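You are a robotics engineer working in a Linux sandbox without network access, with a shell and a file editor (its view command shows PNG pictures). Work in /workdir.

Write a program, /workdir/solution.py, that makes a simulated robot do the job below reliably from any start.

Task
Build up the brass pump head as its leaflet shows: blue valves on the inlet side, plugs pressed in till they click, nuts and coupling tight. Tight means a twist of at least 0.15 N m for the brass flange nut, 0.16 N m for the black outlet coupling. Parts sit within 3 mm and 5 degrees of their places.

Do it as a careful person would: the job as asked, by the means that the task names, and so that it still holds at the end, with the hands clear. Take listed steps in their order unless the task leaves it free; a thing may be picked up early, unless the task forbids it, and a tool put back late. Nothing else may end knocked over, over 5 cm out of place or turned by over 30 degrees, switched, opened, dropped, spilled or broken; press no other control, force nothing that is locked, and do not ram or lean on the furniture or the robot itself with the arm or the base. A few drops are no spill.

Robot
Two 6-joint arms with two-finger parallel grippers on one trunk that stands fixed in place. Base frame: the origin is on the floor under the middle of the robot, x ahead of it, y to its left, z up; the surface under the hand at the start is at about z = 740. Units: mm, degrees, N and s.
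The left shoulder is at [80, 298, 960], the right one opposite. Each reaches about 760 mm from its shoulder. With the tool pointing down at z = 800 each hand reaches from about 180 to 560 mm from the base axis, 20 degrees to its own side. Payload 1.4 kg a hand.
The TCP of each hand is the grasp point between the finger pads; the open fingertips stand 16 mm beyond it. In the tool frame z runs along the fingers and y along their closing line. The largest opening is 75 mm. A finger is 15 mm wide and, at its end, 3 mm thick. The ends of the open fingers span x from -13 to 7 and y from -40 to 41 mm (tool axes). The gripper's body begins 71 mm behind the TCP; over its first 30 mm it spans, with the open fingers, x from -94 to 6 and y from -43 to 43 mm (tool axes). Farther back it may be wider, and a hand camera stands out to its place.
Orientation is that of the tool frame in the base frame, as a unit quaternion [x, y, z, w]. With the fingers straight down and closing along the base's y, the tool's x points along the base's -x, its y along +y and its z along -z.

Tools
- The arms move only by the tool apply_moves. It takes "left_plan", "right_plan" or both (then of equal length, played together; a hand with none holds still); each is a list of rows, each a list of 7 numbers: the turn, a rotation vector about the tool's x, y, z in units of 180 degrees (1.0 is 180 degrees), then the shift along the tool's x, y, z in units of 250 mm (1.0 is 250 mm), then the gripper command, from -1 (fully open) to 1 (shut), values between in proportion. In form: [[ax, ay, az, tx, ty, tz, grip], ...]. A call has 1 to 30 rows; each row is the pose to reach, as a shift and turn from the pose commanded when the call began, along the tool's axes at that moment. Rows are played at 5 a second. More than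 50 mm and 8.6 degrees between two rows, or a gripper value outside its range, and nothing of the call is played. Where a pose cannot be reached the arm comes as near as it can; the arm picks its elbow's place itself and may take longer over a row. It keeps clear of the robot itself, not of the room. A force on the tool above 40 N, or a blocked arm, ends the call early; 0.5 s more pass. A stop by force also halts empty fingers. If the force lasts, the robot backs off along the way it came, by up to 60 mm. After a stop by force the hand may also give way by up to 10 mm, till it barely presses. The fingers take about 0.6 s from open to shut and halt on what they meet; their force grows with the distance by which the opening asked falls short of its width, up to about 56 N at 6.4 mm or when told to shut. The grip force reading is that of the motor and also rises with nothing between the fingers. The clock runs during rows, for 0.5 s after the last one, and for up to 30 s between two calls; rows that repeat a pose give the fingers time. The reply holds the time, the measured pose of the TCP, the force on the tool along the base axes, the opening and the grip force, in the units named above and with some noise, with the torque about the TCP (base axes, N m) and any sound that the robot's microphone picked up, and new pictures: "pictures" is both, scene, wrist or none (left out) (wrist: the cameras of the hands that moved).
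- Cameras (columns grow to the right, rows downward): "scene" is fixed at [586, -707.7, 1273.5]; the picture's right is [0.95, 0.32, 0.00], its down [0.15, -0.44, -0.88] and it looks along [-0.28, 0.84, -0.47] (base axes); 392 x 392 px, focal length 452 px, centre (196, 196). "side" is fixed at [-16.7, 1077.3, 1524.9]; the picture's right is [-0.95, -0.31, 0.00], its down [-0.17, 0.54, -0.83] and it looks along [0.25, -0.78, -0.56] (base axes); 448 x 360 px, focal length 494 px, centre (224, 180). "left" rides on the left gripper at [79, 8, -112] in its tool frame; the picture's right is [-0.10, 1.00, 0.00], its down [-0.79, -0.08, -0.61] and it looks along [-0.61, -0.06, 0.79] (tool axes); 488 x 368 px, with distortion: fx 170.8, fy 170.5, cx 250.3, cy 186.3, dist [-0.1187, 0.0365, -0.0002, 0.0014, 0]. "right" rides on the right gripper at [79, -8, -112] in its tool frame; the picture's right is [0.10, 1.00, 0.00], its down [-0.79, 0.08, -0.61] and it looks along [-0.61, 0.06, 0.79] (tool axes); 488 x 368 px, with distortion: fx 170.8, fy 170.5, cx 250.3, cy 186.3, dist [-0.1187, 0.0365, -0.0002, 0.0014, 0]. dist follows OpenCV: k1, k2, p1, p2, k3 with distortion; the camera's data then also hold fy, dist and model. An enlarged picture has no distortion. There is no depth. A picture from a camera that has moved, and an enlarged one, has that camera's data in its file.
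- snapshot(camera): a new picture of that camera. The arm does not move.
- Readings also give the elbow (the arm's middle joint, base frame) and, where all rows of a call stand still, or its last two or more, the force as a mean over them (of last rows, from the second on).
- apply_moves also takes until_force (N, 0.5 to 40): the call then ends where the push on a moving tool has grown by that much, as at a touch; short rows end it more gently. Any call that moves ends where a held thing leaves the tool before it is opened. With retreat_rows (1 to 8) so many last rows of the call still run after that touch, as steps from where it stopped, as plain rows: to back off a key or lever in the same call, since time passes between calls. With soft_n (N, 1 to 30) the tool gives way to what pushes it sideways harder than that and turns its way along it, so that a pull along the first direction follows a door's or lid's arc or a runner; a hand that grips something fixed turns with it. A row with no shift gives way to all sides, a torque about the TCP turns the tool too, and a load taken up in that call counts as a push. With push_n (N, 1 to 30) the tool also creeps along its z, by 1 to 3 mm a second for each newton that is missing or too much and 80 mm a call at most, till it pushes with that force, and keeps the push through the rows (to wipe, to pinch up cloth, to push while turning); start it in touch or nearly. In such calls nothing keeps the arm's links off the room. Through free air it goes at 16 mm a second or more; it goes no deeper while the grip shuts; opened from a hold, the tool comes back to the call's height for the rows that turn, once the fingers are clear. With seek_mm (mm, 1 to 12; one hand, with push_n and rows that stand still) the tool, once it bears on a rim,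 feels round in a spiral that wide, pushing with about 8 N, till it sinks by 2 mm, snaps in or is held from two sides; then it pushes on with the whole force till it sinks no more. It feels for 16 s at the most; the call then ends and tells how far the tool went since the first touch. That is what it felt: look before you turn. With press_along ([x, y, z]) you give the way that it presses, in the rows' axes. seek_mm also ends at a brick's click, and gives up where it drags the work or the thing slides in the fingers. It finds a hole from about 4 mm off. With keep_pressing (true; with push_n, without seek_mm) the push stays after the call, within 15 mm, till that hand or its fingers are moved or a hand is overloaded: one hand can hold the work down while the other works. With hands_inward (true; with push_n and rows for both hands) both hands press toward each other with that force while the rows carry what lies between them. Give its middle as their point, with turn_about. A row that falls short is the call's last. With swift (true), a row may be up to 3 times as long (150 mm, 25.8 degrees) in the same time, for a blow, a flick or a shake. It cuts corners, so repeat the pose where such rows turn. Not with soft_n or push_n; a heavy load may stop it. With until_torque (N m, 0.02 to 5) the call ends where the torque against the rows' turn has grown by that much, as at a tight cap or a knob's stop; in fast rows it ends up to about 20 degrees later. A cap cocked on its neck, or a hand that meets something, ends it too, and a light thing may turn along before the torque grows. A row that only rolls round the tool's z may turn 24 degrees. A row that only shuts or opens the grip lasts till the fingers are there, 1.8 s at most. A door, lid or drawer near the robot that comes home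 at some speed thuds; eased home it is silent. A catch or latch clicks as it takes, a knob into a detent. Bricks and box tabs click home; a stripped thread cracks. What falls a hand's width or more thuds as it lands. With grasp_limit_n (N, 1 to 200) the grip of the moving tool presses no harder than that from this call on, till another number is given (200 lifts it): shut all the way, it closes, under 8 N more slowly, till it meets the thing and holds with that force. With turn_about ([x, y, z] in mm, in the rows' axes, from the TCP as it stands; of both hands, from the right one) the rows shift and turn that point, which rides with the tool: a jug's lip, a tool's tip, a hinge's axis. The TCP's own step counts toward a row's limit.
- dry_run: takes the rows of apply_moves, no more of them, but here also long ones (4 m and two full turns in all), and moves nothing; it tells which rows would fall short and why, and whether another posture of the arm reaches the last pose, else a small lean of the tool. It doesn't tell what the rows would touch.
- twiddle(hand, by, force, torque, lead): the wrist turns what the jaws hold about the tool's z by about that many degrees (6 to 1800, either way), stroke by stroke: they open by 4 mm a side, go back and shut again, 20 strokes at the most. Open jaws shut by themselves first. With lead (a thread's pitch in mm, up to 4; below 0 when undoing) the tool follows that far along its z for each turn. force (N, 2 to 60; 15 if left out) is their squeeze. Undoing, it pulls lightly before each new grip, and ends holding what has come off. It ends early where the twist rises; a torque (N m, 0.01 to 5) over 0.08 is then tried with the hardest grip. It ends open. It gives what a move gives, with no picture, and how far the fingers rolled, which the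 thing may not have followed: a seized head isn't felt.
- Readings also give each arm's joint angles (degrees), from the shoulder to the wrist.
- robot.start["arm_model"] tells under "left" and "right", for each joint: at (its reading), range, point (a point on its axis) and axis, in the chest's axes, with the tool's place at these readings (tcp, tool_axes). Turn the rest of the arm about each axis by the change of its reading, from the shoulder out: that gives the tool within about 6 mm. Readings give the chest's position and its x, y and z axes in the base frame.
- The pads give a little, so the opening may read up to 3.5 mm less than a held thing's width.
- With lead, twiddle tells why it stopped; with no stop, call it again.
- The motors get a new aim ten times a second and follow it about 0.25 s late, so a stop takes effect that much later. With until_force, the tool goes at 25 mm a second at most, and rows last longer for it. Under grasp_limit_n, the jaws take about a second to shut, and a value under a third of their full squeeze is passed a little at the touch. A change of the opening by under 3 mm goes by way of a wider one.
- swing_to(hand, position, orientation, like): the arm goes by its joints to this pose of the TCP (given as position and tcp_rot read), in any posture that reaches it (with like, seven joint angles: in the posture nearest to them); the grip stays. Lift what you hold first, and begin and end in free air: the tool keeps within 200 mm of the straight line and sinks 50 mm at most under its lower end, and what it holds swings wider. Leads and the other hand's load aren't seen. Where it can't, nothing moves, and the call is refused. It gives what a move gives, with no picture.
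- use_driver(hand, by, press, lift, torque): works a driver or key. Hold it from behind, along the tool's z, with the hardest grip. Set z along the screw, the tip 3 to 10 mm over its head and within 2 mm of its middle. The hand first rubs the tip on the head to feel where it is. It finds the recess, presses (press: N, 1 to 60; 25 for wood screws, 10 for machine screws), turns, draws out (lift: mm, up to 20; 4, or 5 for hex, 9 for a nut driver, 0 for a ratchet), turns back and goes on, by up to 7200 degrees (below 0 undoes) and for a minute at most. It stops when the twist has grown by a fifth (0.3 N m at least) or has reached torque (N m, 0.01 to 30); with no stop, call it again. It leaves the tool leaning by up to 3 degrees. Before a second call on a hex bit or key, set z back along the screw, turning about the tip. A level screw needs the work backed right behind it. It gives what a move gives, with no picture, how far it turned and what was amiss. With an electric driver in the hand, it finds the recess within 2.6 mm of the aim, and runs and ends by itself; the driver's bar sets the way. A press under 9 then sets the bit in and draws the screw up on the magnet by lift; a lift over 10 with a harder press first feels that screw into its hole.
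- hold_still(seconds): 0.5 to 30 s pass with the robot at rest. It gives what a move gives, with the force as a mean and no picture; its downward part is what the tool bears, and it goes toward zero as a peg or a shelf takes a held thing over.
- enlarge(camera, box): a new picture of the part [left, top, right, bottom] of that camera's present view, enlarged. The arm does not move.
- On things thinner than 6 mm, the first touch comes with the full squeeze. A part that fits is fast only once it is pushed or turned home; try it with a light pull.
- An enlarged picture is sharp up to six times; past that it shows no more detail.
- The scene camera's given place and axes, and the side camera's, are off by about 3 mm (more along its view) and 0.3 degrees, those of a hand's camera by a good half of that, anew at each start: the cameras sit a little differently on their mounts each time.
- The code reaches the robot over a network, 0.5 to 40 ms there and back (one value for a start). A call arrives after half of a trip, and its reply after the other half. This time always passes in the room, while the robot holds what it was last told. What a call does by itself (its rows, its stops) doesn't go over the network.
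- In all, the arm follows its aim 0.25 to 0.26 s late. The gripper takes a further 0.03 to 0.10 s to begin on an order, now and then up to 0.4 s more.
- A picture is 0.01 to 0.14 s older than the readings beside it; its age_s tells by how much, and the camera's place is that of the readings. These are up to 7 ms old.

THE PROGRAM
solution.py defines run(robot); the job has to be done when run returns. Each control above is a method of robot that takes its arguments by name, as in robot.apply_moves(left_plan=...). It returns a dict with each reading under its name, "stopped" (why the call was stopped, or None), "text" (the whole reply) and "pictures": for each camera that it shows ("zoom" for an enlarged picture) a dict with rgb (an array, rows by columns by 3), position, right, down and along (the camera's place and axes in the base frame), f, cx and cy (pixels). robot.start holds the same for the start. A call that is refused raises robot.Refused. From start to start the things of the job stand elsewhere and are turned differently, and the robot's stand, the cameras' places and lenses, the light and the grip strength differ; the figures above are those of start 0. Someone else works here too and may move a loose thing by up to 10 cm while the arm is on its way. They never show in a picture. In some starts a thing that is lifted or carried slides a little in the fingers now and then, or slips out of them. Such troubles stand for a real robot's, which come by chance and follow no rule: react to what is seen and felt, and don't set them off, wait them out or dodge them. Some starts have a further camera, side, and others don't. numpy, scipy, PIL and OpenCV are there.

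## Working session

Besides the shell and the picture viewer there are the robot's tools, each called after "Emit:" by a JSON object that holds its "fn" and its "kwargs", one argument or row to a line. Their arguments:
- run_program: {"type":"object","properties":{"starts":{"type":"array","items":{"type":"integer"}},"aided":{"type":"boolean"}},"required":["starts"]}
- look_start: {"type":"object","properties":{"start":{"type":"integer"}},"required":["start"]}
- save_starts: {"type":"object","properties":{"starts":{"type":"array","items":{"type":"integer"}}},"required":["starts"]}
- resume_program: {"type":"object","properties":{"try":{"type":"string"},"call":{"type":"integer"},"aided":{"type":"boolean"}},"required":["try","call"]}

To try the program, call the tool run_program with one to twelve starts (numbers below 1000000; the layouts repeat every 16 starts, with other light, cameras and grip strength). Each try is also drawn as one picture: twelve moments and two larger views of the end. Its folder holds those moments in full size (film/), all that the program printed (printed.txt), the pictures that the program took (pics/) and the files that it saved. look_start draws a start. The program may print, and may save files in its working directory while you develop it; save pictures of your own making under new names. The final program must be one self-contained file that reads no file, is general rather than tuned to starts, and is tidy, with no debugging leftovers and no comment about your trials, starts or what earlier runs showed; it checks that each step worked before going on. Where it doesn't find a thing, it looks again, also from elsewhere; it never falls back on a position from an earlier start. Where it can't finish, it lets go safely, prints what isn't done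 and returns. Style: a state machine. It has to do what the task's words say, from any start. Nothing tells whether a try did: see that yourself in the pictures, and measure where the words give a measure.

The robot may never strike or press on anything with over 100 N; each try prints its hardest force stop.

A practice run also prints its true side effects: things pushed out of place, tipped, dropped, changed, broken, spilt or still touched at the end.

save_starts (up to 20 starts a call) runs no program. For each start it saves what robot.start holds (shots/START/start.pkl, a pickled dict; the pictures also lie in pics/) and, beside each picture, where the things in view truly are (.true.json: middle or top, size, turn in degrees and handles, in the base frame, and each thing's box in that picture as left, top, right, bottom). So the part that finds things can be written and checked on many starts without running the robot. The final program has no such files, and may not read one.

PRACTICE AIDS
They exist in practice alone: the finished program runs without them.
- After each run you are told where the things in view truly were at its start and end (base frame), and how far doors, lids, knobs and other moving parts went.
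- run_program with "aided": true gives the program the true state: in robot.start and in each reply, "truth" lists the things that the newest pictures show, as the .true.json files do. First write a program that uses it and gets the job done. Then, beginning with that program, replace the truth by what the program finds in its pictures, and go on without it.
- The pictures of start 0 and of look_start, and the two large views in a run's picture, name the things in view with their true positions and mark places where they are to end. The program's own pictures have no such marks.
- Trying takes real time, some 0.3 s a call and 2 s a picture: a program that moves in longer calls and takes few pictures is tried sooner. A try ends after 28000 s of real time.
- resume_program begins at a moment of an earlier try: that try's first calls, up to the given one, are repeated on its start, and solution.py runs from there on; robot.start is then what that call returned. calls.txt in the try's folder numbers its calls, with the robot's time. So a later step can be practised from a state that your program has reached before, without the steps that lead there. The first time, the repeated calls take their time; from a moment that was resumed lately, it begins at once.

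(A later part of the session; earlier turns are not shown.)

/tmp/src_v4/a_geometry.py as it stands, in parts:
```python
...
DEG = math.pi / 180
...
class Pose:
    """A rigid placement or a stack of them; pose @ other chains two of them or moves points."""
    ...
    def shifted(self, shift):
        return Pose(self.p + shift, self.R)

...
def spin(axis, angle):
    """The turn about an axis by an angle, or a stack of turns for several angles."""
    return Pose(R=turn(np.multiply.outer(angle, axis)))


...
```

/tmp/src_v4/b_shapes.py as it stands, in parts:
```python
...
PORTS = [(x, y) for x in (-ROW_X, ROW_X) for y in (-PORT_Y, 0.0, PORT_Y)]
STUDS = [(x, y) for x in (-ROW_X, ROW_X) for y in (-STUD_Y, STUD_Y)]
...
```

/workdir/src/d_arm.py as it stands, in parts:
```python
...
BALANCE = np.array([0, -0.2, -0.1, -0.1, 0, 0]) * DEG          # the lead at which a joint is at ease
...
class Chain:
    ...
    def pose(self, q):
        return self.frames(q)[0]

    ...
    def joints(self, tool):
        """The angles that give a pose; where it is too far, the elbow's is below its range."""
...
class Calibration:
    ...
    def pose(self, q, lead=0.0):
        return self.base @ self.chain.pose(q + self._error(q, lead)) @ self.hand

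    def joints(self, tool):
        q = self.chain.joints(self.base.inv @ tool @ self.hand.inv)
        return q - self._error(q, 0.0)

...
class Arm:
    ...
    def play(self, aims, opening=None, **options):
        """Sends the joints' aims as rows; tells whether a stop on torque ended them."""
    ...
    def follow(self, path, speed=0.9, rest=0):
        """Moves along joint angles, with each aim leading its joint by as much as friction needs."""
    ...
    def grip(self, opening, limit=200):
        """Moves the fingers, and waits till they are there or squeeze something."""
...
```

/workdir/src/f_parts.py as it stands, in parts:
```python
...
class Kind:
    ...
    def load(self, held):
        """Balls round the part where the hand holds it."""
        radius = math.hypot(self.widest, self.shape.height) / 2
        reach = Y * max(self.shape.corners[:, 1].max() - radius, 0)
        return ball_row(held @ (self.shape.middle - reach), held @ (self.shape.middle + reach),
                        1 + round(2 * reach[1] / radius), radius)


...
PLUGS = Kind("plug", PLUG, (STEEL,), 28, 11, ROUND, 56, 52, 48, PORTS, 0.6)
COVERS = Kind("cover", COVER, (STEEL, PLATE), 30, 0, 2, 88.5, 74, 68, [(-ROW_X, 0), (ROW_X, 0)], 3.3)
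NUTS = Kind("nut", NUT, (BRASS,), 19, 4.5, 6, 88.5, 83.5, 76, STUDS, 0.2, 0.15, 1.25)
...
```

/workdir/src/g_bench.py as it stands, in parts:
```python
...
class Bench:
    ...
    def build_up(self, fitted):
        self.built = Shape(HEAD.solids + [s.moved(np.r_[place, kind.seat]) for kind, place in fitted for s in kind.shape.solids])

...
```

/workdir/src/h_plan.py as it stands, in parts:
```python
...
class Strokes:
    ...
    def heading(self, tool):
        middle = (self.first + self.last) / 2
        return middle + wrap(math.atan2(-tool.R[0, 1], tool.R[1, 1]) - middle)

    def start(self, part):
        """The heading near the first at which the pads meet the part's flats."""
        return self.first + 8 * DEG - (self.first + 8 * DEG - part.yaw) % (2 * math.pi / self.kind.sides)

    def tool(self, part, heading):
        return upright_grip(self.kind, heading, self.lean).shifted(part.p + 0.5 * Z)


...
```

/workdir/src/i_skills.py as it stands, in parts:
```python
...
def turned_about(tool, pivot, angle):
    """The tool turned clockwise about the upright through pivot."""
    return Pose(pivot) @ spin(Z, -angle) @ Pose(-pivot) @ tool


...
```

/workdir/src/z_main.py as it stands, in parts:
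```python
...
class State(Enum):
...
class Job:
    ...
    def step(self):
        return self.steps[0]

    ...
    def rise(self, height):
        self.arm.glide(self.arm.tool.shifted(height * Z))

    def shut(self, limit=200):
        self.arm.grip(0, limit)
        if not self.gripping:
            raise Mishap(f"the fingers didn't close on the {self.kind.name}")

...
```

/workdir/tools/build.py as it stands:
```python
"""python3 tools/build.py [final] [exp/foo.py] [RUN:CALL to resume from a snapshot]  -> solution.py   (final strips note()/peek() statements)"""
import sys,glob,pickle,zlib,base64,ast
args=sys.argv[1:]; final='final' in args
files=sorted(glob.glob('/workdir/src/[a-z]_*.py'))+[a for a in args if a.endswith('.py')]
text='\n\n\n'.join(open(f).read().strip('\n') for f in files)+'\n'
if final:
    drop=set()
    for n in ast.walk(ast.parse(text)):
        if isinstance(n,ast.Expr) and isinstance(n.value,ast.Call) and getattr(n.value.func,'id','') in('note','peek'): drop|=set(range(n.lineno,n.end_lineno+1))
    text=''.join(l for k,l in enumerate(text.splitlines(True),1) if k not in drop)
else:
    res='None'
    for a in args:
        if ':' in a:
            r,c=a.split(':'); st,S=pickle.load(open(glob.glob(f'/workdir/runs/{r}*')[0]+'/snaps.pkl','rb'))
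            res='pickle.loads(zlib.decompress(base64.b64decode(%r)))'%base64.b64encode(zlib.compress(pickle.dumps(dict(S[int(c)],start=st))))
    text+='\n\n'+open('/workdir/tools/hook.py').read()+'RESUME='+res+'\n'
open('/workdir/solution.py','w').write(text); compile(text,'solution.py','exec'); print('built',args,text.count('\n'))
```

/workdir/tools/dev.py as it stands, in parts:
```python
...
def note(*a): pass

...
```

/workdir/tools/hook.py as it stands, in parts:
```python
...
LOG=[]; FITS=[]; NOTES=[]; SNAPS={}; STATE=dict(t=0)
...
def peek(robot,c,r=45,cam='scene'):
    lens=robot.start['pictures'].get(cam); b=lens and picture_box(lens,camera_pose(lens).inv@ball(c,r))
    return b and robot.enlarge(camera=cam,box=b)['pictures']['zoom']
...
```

View /workdir/view/c1.png

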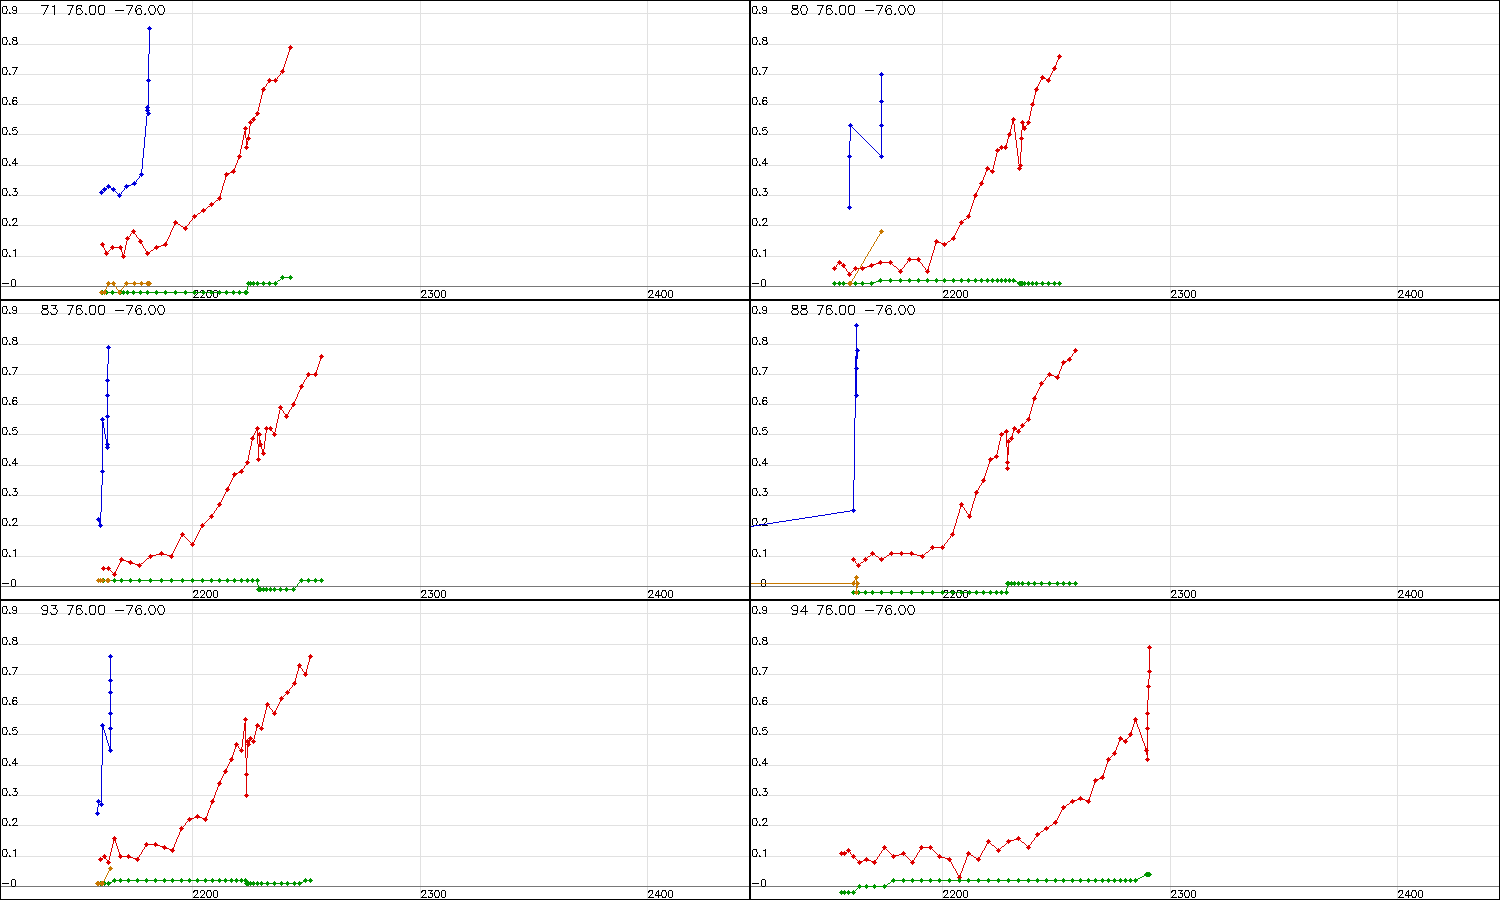

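```bash
cd /workdir && sed -n '/CHOOSE nut/,$p' runs/020_start83/notes.txt | grep -v "trim\|held\|slid\|  start\|TW 76" | cut -c1-130; echo; sed -n '/CHOOSE nut/,$p' runs/020_start94/notes.txt | grep "CHOOSE\|stroke \|MISHAP\|seated\|TW -" | cut -c1-110
```

```text
[272 374s] CHOOSE nut (-27.0, -76.0)
[272 374s]   plan right 4.42 [7. 52. 82. 48. 2. -59.] lean 0
[272 374s] APPROACH
[276 378s]   identify nut 0.83 [484.4 -290.1 746.9] tilt 0 heading 7
[276 378s]   plan right 4.10 [8. 52. 81. 48. 2. -58.] lean 0
[276 378s] GRASP
[278 384s]   down [0.14 -1.8 0.41]
[279 385s]   width 18.20
[281 387s] CARRY
[290 402s]   peck 0 [0.38 -0. -5.15] [0.37 -0.15] -0.00 -5.15
[294 405s]   seated 0.74 176 [0.15 0.05 8.86]
[294 405s] ENGAGE
[294 405s]   strokes right [0. 110.95 -69.05] 3.58
[297 410s]   seated 0.75 175 [0.52 -0.07 8.32]
[301 420s]   stroke 1 False 156.58 [-1.6 -0.4 -1.] 18.50 [0.01 -0.06 0.07]
[307 436s]   stroke 2 False 179.84 [-2.3 0.9 -1.8] 18.50 [0.06 -0.1 0.03]
[313 452s]   stroke 3 False 180.43 [-2.2 0.7 -1.1] 18.50 [0.05 -0.09 0.08]
[319 469s]   stroke 4 False 180.63 [-1.9 0.3 -1.] 18.50 [-0.02 -0.11 0.05]
[325 485s]   stroke 5 False 179.22 [-1.9 0.2 -0.8] 18.50 [0.01 -0.18 0.06]
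[329 493s]   seated 0.77 181 [0.43 0.28 4.53]
[332 502s]   stroke 6 False 180.27 [-1.8 -0.1 -1.3] 18.50 [0.03 -0.12 0.07]
[338 518s]   stroke 7 False 179.83 [-2. 0.6 -1.8] 18.50 [0. -0.13 0.05]
[344 534s]   stroke 8 False 179.97 [-2. 0.7 -1.] 18.50 [0.09 -0.04 0.07]
[350 551s]   stroke 9 False 179.99 [-1.6 -0.1 -1.1] 18.50 [0.05 -0.17 0.11]
[357 567s]   stroke 10 False 180.15 [-1.7 0.1 -0.7] 18.50 [0.05 -0.15 0.04]
[361 575s]   seated 0.77 180 [0.44 0.07 1.86]
[364 584s]   stroke 11 False 180.27 [-2. 0.7 -1.4] 18.50 [0.04 -0.11 0.08]
[369 595s]   stroke 12 False 28.76 [2.1 -0.2 -0.1] 18.50 [0.04 0.18 0.09]
[371 598s] CHOOSE nut (-27.0, 76.0)
[371 598s]   plan right 4.81 [-9. 48. 88. 39. -6. -50.] lean 10
[371 598s] APPROACH
[375 601s]   identify coupling 0.58 [396.1 -377.5 761.3] tilt 95 heading 180
[376 601s]   identify nut 0.83 [480.5 -387. 746.9] tilt 0 heading -17
[376 601s]   plan right 4.45 [-9. 48. 88. 40. -6. -51.] lean 10
[376 601s] GRASP
[377 608s]   down [-0.62 -1.19 -0.36]
[378 609s]   width 18.20
[380 611s] CARRY
[387 622s]   peck 0 [1.7 0.9 -5.6] [0.37 0.58] -0.00 -5.60
[390 625s]   seated 0.77 173 [0.22 -0.2 9.06]
[390 625s] ENGAGE
[390 625s]   strokes right [10. 138.95 -41.05] 3.87
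[393 630s]   sight 0.69 265 [0.44 0.79 -1.18]
[393 630s]   seated 0.78 192 [0.74 0.34 7.42]
[397 638s]   stroke 1 False 143.94 [-2.6 -1. -0.3] 18.50 [0.07 0.1 0.07]
[403 654s]   stroke 2 False 180.28 [-1.7 -1.7 0.3] 18.20 [0.03 0.09 0.07]
[410 670s]   stroke 3 False 180.14 [-1.2 -1.9 0.3] 18.20 [0.05 0.05 0.02]
[416 686s]   stroke 4 False 180.31 [-2.1 -1.2 -0.5] 18.50 [0.12 0.07 0.05]
[422 702s]   stroke 5 False 180.37 [-2.3 -0.7 2.1] 18.20 [0.02 0.09 0.08]
[426 710s]   seated 0.76 188 [0.31 0.48 3.78]
[430 718s]   stroke 6 False 180.08 [-1.6 -1.3 1.4] 18.20 [0. 0.03 0.08]
[436 734s]   stroke 7 False 180.48 [-0.8 -1.9 -2.8] 18.50 [-0.04 0.03 0.03]
[442 750s]   stroke 8 False 180.14 [-1.6 -1.2 -3.1] 18.50 [0. 0.1 0.07]
[448 765s]   stroke 9 False 180.27 [-1. -2.1 -2.4] 18.50 [-0.08 0.05 0.05]
[455 781s]   stroke 10 False 180.18 [-1.3 -1.5 -1.8] 18.50 [0.02 0.09 0.05]
[459 789s]   seated 0.76 176 [0.41 0.5 0.82]
[463 798s]   stroke 11 False 180.54 [-0.7 -1.9 -2.1] 18.50 [-0.03 0.08 0.03]
[469 813s]   stroke 12 False 179.91 [-1.8 -1.3 -2.1] 18.50 [-0.05 0.02 0.04]
[474 824s]   stroke 13 False 31.93 [2. 0.3 -2.1] 18.50 [-0.09 0.34 0.06]
[474 824s] TIGHTEN
[501 848s]   seated 0.77 164 [0.17 -0.13 1.13]
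[501 848s] CHOOSE nut (-27.0, -76.0)
[501 848s] ENGAGE
[501 848s]   strokes right [0. 110.95 -69.05] 3.58
[504 852s]   seated 0.78 174 [0.54 0.06 1.21]
[508 862s]   stroke 13 False 150.46 [-1.4 -1.4 -0.7] 18.50 [0. -0.05 0.21]
[513 873s]   stroke 14 False 21.81 [2.4 -0.9 -1.] 18.50 [-0.01 0.1 0.24]
[513 873s] TIGHTEN
[516 876s]   TW -76.00 2158.70 3.00 18.20 0.22 
[517 877s]   TW -76.00 2159.44 3.50 18.20 0.20 
[518 878s]   TW -76.00 2160.20 4.00 18.20 0.38 
[519 879s]   TW -76.00 2160.41 4.50 18.20 0.55 
[524 883s]   seated 0.77 168 [0.53 -0.06 0.96]
[524 883s] CHOOSE
[524 883s] ENGAGE
[524 883s]   strokes right [10. 143.95 -36.05] 3.87
[527 887s]   sight 0.73 315 [1.3 -0.73 -0.45]
[527 887s]   seated 0.80 167 [0.67 0.08 0.28]
[529 891s]   stroke 14 True 0.00 [2.8 1. 0.7] 18.20 [-0.01 -0.12 0.03]
[529 891s] TIGHTEN
[549 908s]   seated 0.79 169 [0.63 -0.21 0.89]
[549 908s] CHOOSE nut (-27.0, -76.0)
[549 908s] ENGAGE
[549 908s]   strokes right [0. 110.95 -69.05] 3.58
[552 912s]   seated 0.78 166 [0.55 -0.13 1.15]
[555 917s]    >> apply_moves stopped in row 4 (right hand): the torque grew by the amount asked; the commanded pose is now the mea
[556 918s]   stroke 15 True 2.05 [2.8 2.9 -0.] 18.50 [0. -0.15 0.16]
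[556 918s] TIGHTEN
[558 920s]   TW -76.00 2162.51 3.00 18.20 0.46 
[559 921s]   TW -76.00 2162.48 3.50 18.20 0.47 
[560 922s]   TW -76.00 2162.56 4.00 18.20 0.56 
[561 923s]   TW -76.00 2162.56 4.50 18.20 0.63 
[562 924s]   TW -76.00 2162.64 5.00 18.20 0.68 
[563 925s]   TW -76.00 2162.75 5.50 18.20 0.79 
[568 928s]   seated 0.77 167 [0.51 -0.25 1.28]
[568 928s] CHOOSE
[568 928s] FINISH

[252 353s] CHOOSE nut (-27.0, -76.0)
[275 391s]   seated 0.76 172 [0.2 -0.17 8.]
[278 396s]   seated 0.78 190 [0.27 0.29 7.25]
[283 406s]   stroke 1 False 158.41 [-3.3 3.7 -0.5] 18.40 [-0.06 -0.03 0.06]
[290 423s]   stroke 2 False 180.15 [-2.6 2.8 -1.6] 18.50 [-0.11 0.14 0.08]
[297 439s]   stroke 3 False 179.87 [-2.9 3. -2.9] 21.10 [0.06 -0.08 0.1]
[303 453s]   stroke 4 False 180.06 [-2.8 2.8 -3.5] 21.10 [-0.01 -0.01 0.09]
[309 468s]   stroke 5 False 180.56 [-2.6 2.8 -3.4] 21.10 [0.04 -0.07 0.08]
[312 475s]   seated 0.72 181 [0.34 0.17 4.89]
[315 483s]   stroke 6 False 179.76 [-2.3 2.8 -3.5] 21.10 [-0.06 -0.02 0.08]
[321 500s]   stroke 7 False 179.69 [-1.5 1.8 -2.6] 19.60 [0.1 -0.25 0.06]
[327 515s]   stroke 8 False 180.42 [-2.1 2.5 -3.1] 21.10 [-0.05 -0.05 0.08]
[333 529s]   stroke 9 False 179.68 [-2. 2.5 -4.2] 21.10 [-0.04 -0.03 0.09]
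[339 545s]   stroke 10 False 179.55 [-2.9 3.5 -3.6] 21.10 [-0.01 -0.07 0.08]
[343 553s]   seated 0.73 165 [0.15 0.3 1.37]
[346 562s]   stroke 11 False 179.95 [-2.7 3. -3.7] 21.10 [0.03 -0.09 0.12]
[351 573s]   stroke 12 False 28.52 [0.2 -4.4 -0.9] 18.40 [0.06 0.15 0.1]
[353 576s] CHOOSE nut (-27.0, 76.0)
[373 603s]   seated 0.78 165 [0.38 -0.21 8.16]
[378 614s]   seated 0.76 175 [0.41 -0.14 8.98]
[382 624s]   stroke 1 False 175.20 [-0.4 -0.7 -1.3] 18.20 [-0.05 -0.01 0.06]
[388 641s]   stroke 2 False 180.37 [-0.5 -0.6 -2.4] 18.40 [-0.08 -0.13 0.11]
[394 657s]   stroke 3 False 179.31 [-0.4 -0.6 -1.8] 18.20 [-0.16 -0.22 0.07]
[401 675s]   stroke 4 False 180.09 [-0.5 -1.1 -1.8] 18.20 [-0.09 0.04 0.07]
[407 692s]   stroke 5 False 180.06 [-0.7 -1.7 -2.4] 18.00 [-0.08 -0.07 0.09]
[411 699s]   seated 0.77 177 [0.49 -0.17 5.59]
[415 708s]   stroke 6 False 179.92 [-0.4 -0.9 -2.9] 18.40 [-0.11 -0.06 0.08]
[421 726s]   stroke 7 False 180.18 [-0.8 -1.2 -2.4] 18.20 [0.07 0.06 0.07]
[427 743s]   stroke 8 False 179.73 [-0.5 -1.1 -3.3] 18.00 [-0.02 -0.07 0.07]
[433 760s]   stroke 9 False 179.70 [-0.1 0. -2.4] 18.40 [0.01 0. 0.06]
[440 778s]   stroke 10 False 180.02 [-0.5 -1. -2.1] 18.00 [-0.12 -0.12 0.12]
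[444 786s]   seated 0.77 176 [0.43 -0.22 2.92]
[447 795s]   stroke 11 False 180.18 [-0.5 -1.6 -2.1] 18.20 [-0.18 -0.1 0.07]
[454 812s]   stroke 12 False 179.52 [0. -0.6 -2.4] 18.20 [-0.09 -0.13 0.09]
[462 824s]   stroke 13 True 0.00 [-1. 0.3 -1.2] 18.40 [-0.06 -0.14 0.09]
[505 862s]   seated 0.77 183 [0.64 0.3 0.76]
[505 862s] CHOOSE nut (-27.0, -76.0)
[510 875s]   seated 0.78 168 [0.44 0.03 1.14]
[514 883s]   stroke 13 True 69.09 [-1.7 -0.9 1.1] 18.50 [0.06 -0.04 0.41]
[517 886s]   TW -76.00 2055.79 3.00 18.20 0.30 
[518 886s]   TW -76.00 2056.04 3.50 18.20 0.36 
[519 887s]   TW -76.00 2056.42 4.00 18.20 0.37 
[520 888s]   TW -76.00 2057.08 4.50 18.40 0.42 
[521 889s]   TW -76.00 2058.18 5.00 18.40 0.43 
[522 890s]   TW -76.00 2059.69 5.50 18.40 0.43 
[523 891s]   TW -76.00 2061.60 6.00 18.40 0.46 
[524 892s]   TW -76.00 2063.49 6 18.40 0.47 
[525 893s]   TW -76.00 2065.09 6 18.40 0.49 
[526 894s]   TW -76.00 2066.67 6 18.40 0.52 
[531 897s]   seated 0.77 183 [-0.02 -0.04 1.82]
[534 902s]   seated 0.79 171 [0.5 -0.28 1.62]
[538 908s]   stroke 14 True 4.03 [-0.1 0.7 -0.1] 19.10 [0.01 -0.07 0.09]
[540 910s]   TW -76.00 2071.01 3.00 18.70 0.32 
[541 911s]   TW -76.00 2071.15 3.50 18.70 0.40 
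[542 912s]   TW -76.00 2071.36 4.00 18.70 0.43 
[543 913s]   TW -76.00 2071.68 4.50 18.70 0.53 
[548 916s]   seated 0.80 172 [0.64 -0.02 0.88]
[548 916s] CHOOSE
[553 927s]   seated 0.79 170 [0.1 -0.42 2.33]
[558 934s] MISHAP the left arm was stopped: stopped in row 8 (left hand): the held thing left the tool; the co
[561 936s]   seated 0.77 167 [-0.31 0.09 2.55]
[563 940s]   seated 0.79 175 [0.17 -0.2 2.]
[567 945s]   stroke 15 True 5.04 [0.9 1.3 -0.1] 18.50 [-0.08 -0.05 0.08]
[580 956s]   seated 0.78 172 [0.04 -0.32 2.47]
[583 960s]   seated 0.79 172 [0.19 -0.17 1.93]
[588 968s] MISHAP the left arm was stopped: stopped in row 8 (left hand): the held thing left the tool; the co
[591 970s]   seated 0.78 165 [-0.06 0.18 1.87]
[593 973s]   seated 0.79 172 [0.06 -0.24 2.21]
[597 981s] MISHAP the left arm was stopped: stopped in row 11 (left hand): the held thing left the tool; the c
[600 983s]   seated 0.76 164 [0.04 0.03 1.45]
[600 983s] CHOOSE nut (-27.0, -76.0)
[605 995s]   seated 0.80 165 [0.44 0.1 0.88]
[609 1001s]   stroke 15 True 0.90 [0.6 -0.3 1.3] 18.50 [0.02 -0.23 0.03]
[611 1003s]   TW -76.00 2072.85 3.00 18.40 0.40 
[612 1004s]   TW -76.00 2073.18 3.50 18.40 0.49 
[613 1005s]   TW -76.00 2073.40 4.00 18.40 0.49 
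[614 1006s]   TW -76.00 2073.75 4.50 18.40 0.58 
[615 1007s]   TW -76.00 2074.45 5.00 18.40 0.60 
[616 1008s]   TW -76.00 2075.22 5.50 18.40 0.62 
[617 1008s]   TW -76.00 2076.34 6.00 18.40 0.60 
[618 1010s]   TW -76.00 2077.94 6.50 18.40 0.60 
[619 1010s]   TW -76.00 2080.26 7.00 18.40 0.62 
[620 1011s]   TW -76.00 2082.52 7.50 18.40 0.71 
[621 1012s]   TW -76.00 2085.35 8.00 18.40 0.70 
[622 1013s]   TW -76.00 2088.09 8 18.40 0.73 
[623 1014s]   TW -76.00 2090.67 8 18.40 0.75 
[624 1015s]   TW -76.00 2093.05 8 18.40 0.78 
[629 1018s]   seated 0.78 180 [0.39 0.07 0.74]
[629 1018s] CHOOSE
```

```bash
cd /workdir && cat > exp/x9.py <<'E'
CAP=5000
def _tr(j):
    T=next((l['rep']['truth'] for l in LOG[::-1] if l['rep'].get('truth')),[]); out=[]
    for t in (T if isinstance(T,list) else sum(T.values(),[])):
        if isinstance(t,dict) and ('nut' in t.get('name','') or 'cover' in t.get('name','')) and t.get('middle',[0,0,0])[2]>790: out.append(f"{t['name'][-3:]} y{t['middle'][1]} z{t['middle'][2]} {[v for k,v in t.items() if 'turn' in k or 'size' in k]}")
    return ' | '.join(sorted(set(out)))
def _turn(j,step,count,by,goal):
    j.steps=[step]; j.bench.build_up([(COVERS,(-27,0))]+[(PLUGS,p) for p in PORTS[:3]]+[(NUTS,p) for p in STUDS[:2] if p!=step.place])
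    _engage(j); arm=j.arm; S=j.plan; end=count+by; sg=np.sign(by); done=False
    while not done:
        h=S.start(step.pose) if by>0 else S.start(step.pose)-round((S.first-S.last)/(60*DEG))*60*DEG+60*DEG*(S.start(step.pose)<S.first-15*DEG)
        arm.follow(arm.calibration.joints(S.tool(step.pose.shifted(1.5*Z),np.linspace(S.heading(arm.tool),h,20))),.95)
        j.shut(); h0=S.heading(arm.tool); c0=count; lead=0
        while (S.heading(arm.tool)>S.last if by>0 else S.heading(arm.tool)<S.first) and not done:
            if abs(arm.torque[2])<.2 and lead and (count<2100 or by<0):
                tools=turned_about(arm.tool,step.pose.p,sg*np.array([4,8,12,16])*DEG); arm.play(arm.calibration.joints(tools)+BALANCE); lead=3
            else:
                lead=min(max(lead+.7,3),7); arm.play([arm.calibration.joints(turned_about(arm.tool,step.pose.p,sg*lead*DEG))+BALANCE]*2)
            count=c0+(h0-S.heading(arm.tool))/DEG
            note('  TW',step.place[1],count,lead,arm.width,arm.torque[2],arm.heard,_tr(j)); arm.heard=''
            done=(count-end)*sg>0 or abs(arm.torque[2])>goal
        step.pose=Pose(step.pose.p)@spin(Z,S.heading(arm.tool)); arm.play([arm.q+BALANCE]); arm.grip(38)
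    j.rise(35); peek(j.robot,j.bench.head@(0,0,70),100); note('END',count,_tr(j)); return count
_engage=Job.engage
def _exp(j):
    red,blue=j.steps; j.robot.snapshot(camera='right'); note(str(LOG[-1]['rep'].get('truth'))[:700])
    r=_turn(j,red,2230,-300,.9); r=_turn(j,red,r,500,.5); b=_turn(j,blue,2160,-300,.9); b=_turn(j,blue,b,500,.5)
    j.steps=[]; return State.FINISH
Job.engage=_exp
E
./py - <<'E'
import pickle
st,S=pickle.load(open('runs/020_start83/snaps.pkl','rb')); print([(k,v['state'],len(v['steps'])) for k,v in S.items() if k>380])
E
python3 tools/build.py exp/x9.py 020_start83:524; sed -n 520,526p runs/020_start83/calls.txt
```

```text
[(390, 'engage', 2), (501, 'engage', 1), (524, 'engage', 2), (549, 'engage', 1), (568, 'choose', 0)]
built ['exp/x9.py', '020_start83:524'] 2183
520 879.8 s apply_moves
521 879.8 s enlarge
522 881.1 s apply_moves
523 882.7 s apply_moves
524 882.7 s enlarge
525 884.7 s apply_moves
526 886.7 s apply_moves
```

Emit:
{"fn": "resume_program", "kwargs": {
  "try": "020_start83",
  "call": 524,
  "aided": true
}}

```text
start 83: the program ran to its end; ended at 1151 s after 215 calls; force stops 0; side effects: none; picture: runs/021_start83/film.png
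truly, at the start (base frame, mm): blue check valve middle [578.0, 272.0, 755.0], turned 92.0 degrees; blue check valve middle [170.0, -64.0, 755.0], turned -27.0 degrees; blue check valve middle [443.0, 154.0, 755.0], turned 91.0 degrees; black valve cover middle [220.0, -82.0, 756.0], turned -90.0 degrees; red check valve middle [499.0, 141.0, 755.0], turned -9.0 degrees; red check valve middle [312.0, 95.0, 755.0], turned 87.0 degrees; red check valve middle [420.0, 300.0, 755.0], turned -90.0 degrees; black valve cover middle [286.0, -72.0, 756.0], turned -91.0 degrees; large jetter middle [538.0, -157.0, 753.0], turned 12.0 degrees; valve plug middle [331.0, 148.0, 750.0], turned 34.0 degrees; valve plug middle [596.0, 198.0, 750.0], turned -15.0 degrees; valve plug middle [519.0, -62.0, 750.0], turned -167.0 degrees; brass flange nut middle [299.0, -207.0, 747.0], turned -117.0 degrees; brass flange nut middle [478.0, -387.0, 747.0], turned 43.0 degrees; valve plug middle [511.0, 65.0, 750.0], turned -150.0 degrees; valve plug middle [232.0, 248.0, 750.0], turned -111.0 degrees
truly, at the end (base frame, mm): blue check valve middle [378.0, -24.0, 789.0], turned 44.0 degrees; blue check valve middle [377.0, -110.0, 789.0], turned 79.0 degrees; blue check valve middle [378.0, -67.0, 789.0], turned 76.0 degrees; black valve cover middle [220.0, -82.0, 756.0], turned -90.0 degrees; red check valve middle [499.0, 141.0, 755.0], turned -9.0 degrees; red check valve middle [312.0, 95.0, 755.0], turned 87.0 degrees; red check valve middle [420.0, 300.0, 755.0], turned -90.0 degrees; black valve cover middle [378.0, -68.0, 812.0], turned -91.0 degrees; large jetter middle [538.0, -157.0, 753.0], turned 12.0 degrees; valve plug middle [331.0, 148.0, 750.0], turned 34.0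 degrees; valve plug middle [596.0, 198.0, 750.0], turned -15.0 degrees; valve plug middle [519.0, -62.0, 750.0], turned -167.0 degrees; brass flange nut middle [299.0, -207.0, 747.0], turned -117.0 degrees; brass flange nut middle [378.0, 9.0, 823.0], turned -19.0 degrees; valve plug middle [378.0, -110.0, 798.0], turned -165.0 degrees; valve plug middle [378.0, -24.0, 798.0], turned -178.0 degrees
The pump head is built up.
calls 215 sim 1150 real 484 cpu 5
```

```bash
cd /workdir && head -3 runs/021_start83/notes.txt | cut -c1-900; grep "TW\|END\|seated\|>>" runs/021_start83/notes.txt | awk '{k=""; for(i=9;i<=NF;i++) k=k" "$i; if($3=="TW"&&k==p) printf "%s:%s ", int($5), $8; else printf "\n%s\n   ", $0; p=k}' | cut -c1-1200
```

```text
[0 0s] ENGAGE
[1 0s] [{'name': 'blue check valve', 'centre': [378.0, -24.0, 789.0], 'size': [22.0, 22.0, 30.0], 'yaw': 44.0, 'tilt': 0, 'foot_top_z': [774.0, 804.0]}, {'name': 'blue check valve', 'centre': [377.0, -110.0, 789.0], 'size': [22.0, 22.0, 30.0], 'yaw': 79.0, 'tilt': 0, 'foot_top_z': [774.0, 804.0]}, {'name': 'blue check valve', 'centre': [378.0, -67.0, 789.0], 'size': [22.0, 22.0, 30.0], 'yaw': 76.0, 'tilt': 0, 'foot_top_z': [774.0, 804.0]}, {'name': 'black valve cover', 'centre': [220.0, -82.0, 756.0], 'size': [180.0, 30.0, 8.0], 'yaw': -90.0, 'tilt': 0, 'foot_top_z': [752.0, 760.0]}, {'name': 'red check valve', 'centre': [499.0, 141.0, 755.0], 'size': [22.0, 22.0, 30.0], 'yaw': -9.0, 'tilt': 0, 'fo
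[1 0s]   strokes right [10. 143.95 -36.05] 3.87

[4 887s]   seated 0.80 168 [0.68 0.08 0.27]
   2229:-0.30 2228:-0.39 2226:-0.38 2224:-0.39 2221:-0.37 2218:-0.37 2213:-0.35 2208:-0.29 2204:-0.31 2199:-0.27 2194:-0.22 2189:-0.24 2184:-0.24 2179:-0.23 2174:-0.15 2161:-0.11 2147:-0.17 2134:-0.18 2120:-0.16 2107:-0.14 2093:-0.12 2079:-0.12 2065:-0.11 2051:-0.09 2049:-0.10 2035:-0.09 2021:-0.12 2007:-0.11 1993:-0.07 1979:-0.07 1965:-0.08 1951:-0.06 1937:-0.04 1923:-0.06 
[49 946s] END 1923.07 
   
[51 948s]   seated 0.77 179 [0.59 0.18 0.96]
   1924:0.06 1939:0.07 1953:0.09 1967:0.09 1982:0.09 1996:0.09 2009:0.07 2023:0.13 2037:0.14 2051:0.13 2065:0.12 2067:0.13 2081:0.16 2095:0.16 2108:0.17 2110:0.18 2113:0.18 2116:0.21 2120:0.25 2124:0.23 2129:0.20 2134:0.22 2139:0.21 2144:0.21 2149:0.16 2154:0.18 2159:0.18 2165:0.21 2170:0.24 2175:0.27 2179:0.27 2184:0.29 2189:0.27 2194:0.32 2198:0.32 2202:0.31 2207:0.38 2210:0.39 2214:0.40 2218:0.43 2222:0.47 2226:0.49 2229:0.66 
[105 1011s] END 2229.48 
   
[107 1016s]   seated 0.77 167 [0.41 -0.15 1.2]
   2159:-0.25 2158:-0.33 2157:-0.41 2156:-0.44 2154:-0.38 2151:-0.34 2147:-0.38 2143:-0.33 2140:-0.35 2136:-0.37 2132:-0.30 2128:-0.35 2124:-0.30 2120:-0.32 2116:-0.30 2112:-0.22 2108:-0.24 2103:-0.24 2099:-0.25 2094:-0.23 2090:-0.25 2085:-0.23 2081:-0.25 2076:-0.21 2072:-0.20 2067:-0.18 2054:-0.18 2041:-0.20 2039:-0.20 2037:-0.19 2024:-0.15 2010:-0.15 2009:-0.17 1995:-0.10 1982:-0.13 1968:-0.11 1954:-0.07 1941:-0.06 1927:-0.09 1913:-0.10 1899:-0.09 1885:-0.06 1871:-0.07 1857:-0.09 
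[162 1084s] END 1857.84 
   
[164 1086s]   seated 0.77 168 [0.04 -0.04 1.28]
   1859:0.07 1873:0.10 1887:0.08 1901:0.11 1915:0.07 1929:0.08 1943:0.11 1957:0.13 1970:0.12 1984:0.13 1998:0.12 2011:0.18 2025:0.17 2026:0.17 2039:0.17 2052:0.22 2053:0.17 2066:0.18 2080:0.16 2093:0.16 2106:0.20 2107:0.20 2109:0.24 2112:0.23 2115:0.26 2119:0.29 2124:0.28 2128:0.26 2132:0.32 2136:0.32 2140:0.36 2143:0.33 2147:0.38 2150:0.41 2153:0.46 2156:0.49 2158:0.52 
[212 1144s] END 2158.83 
   
```

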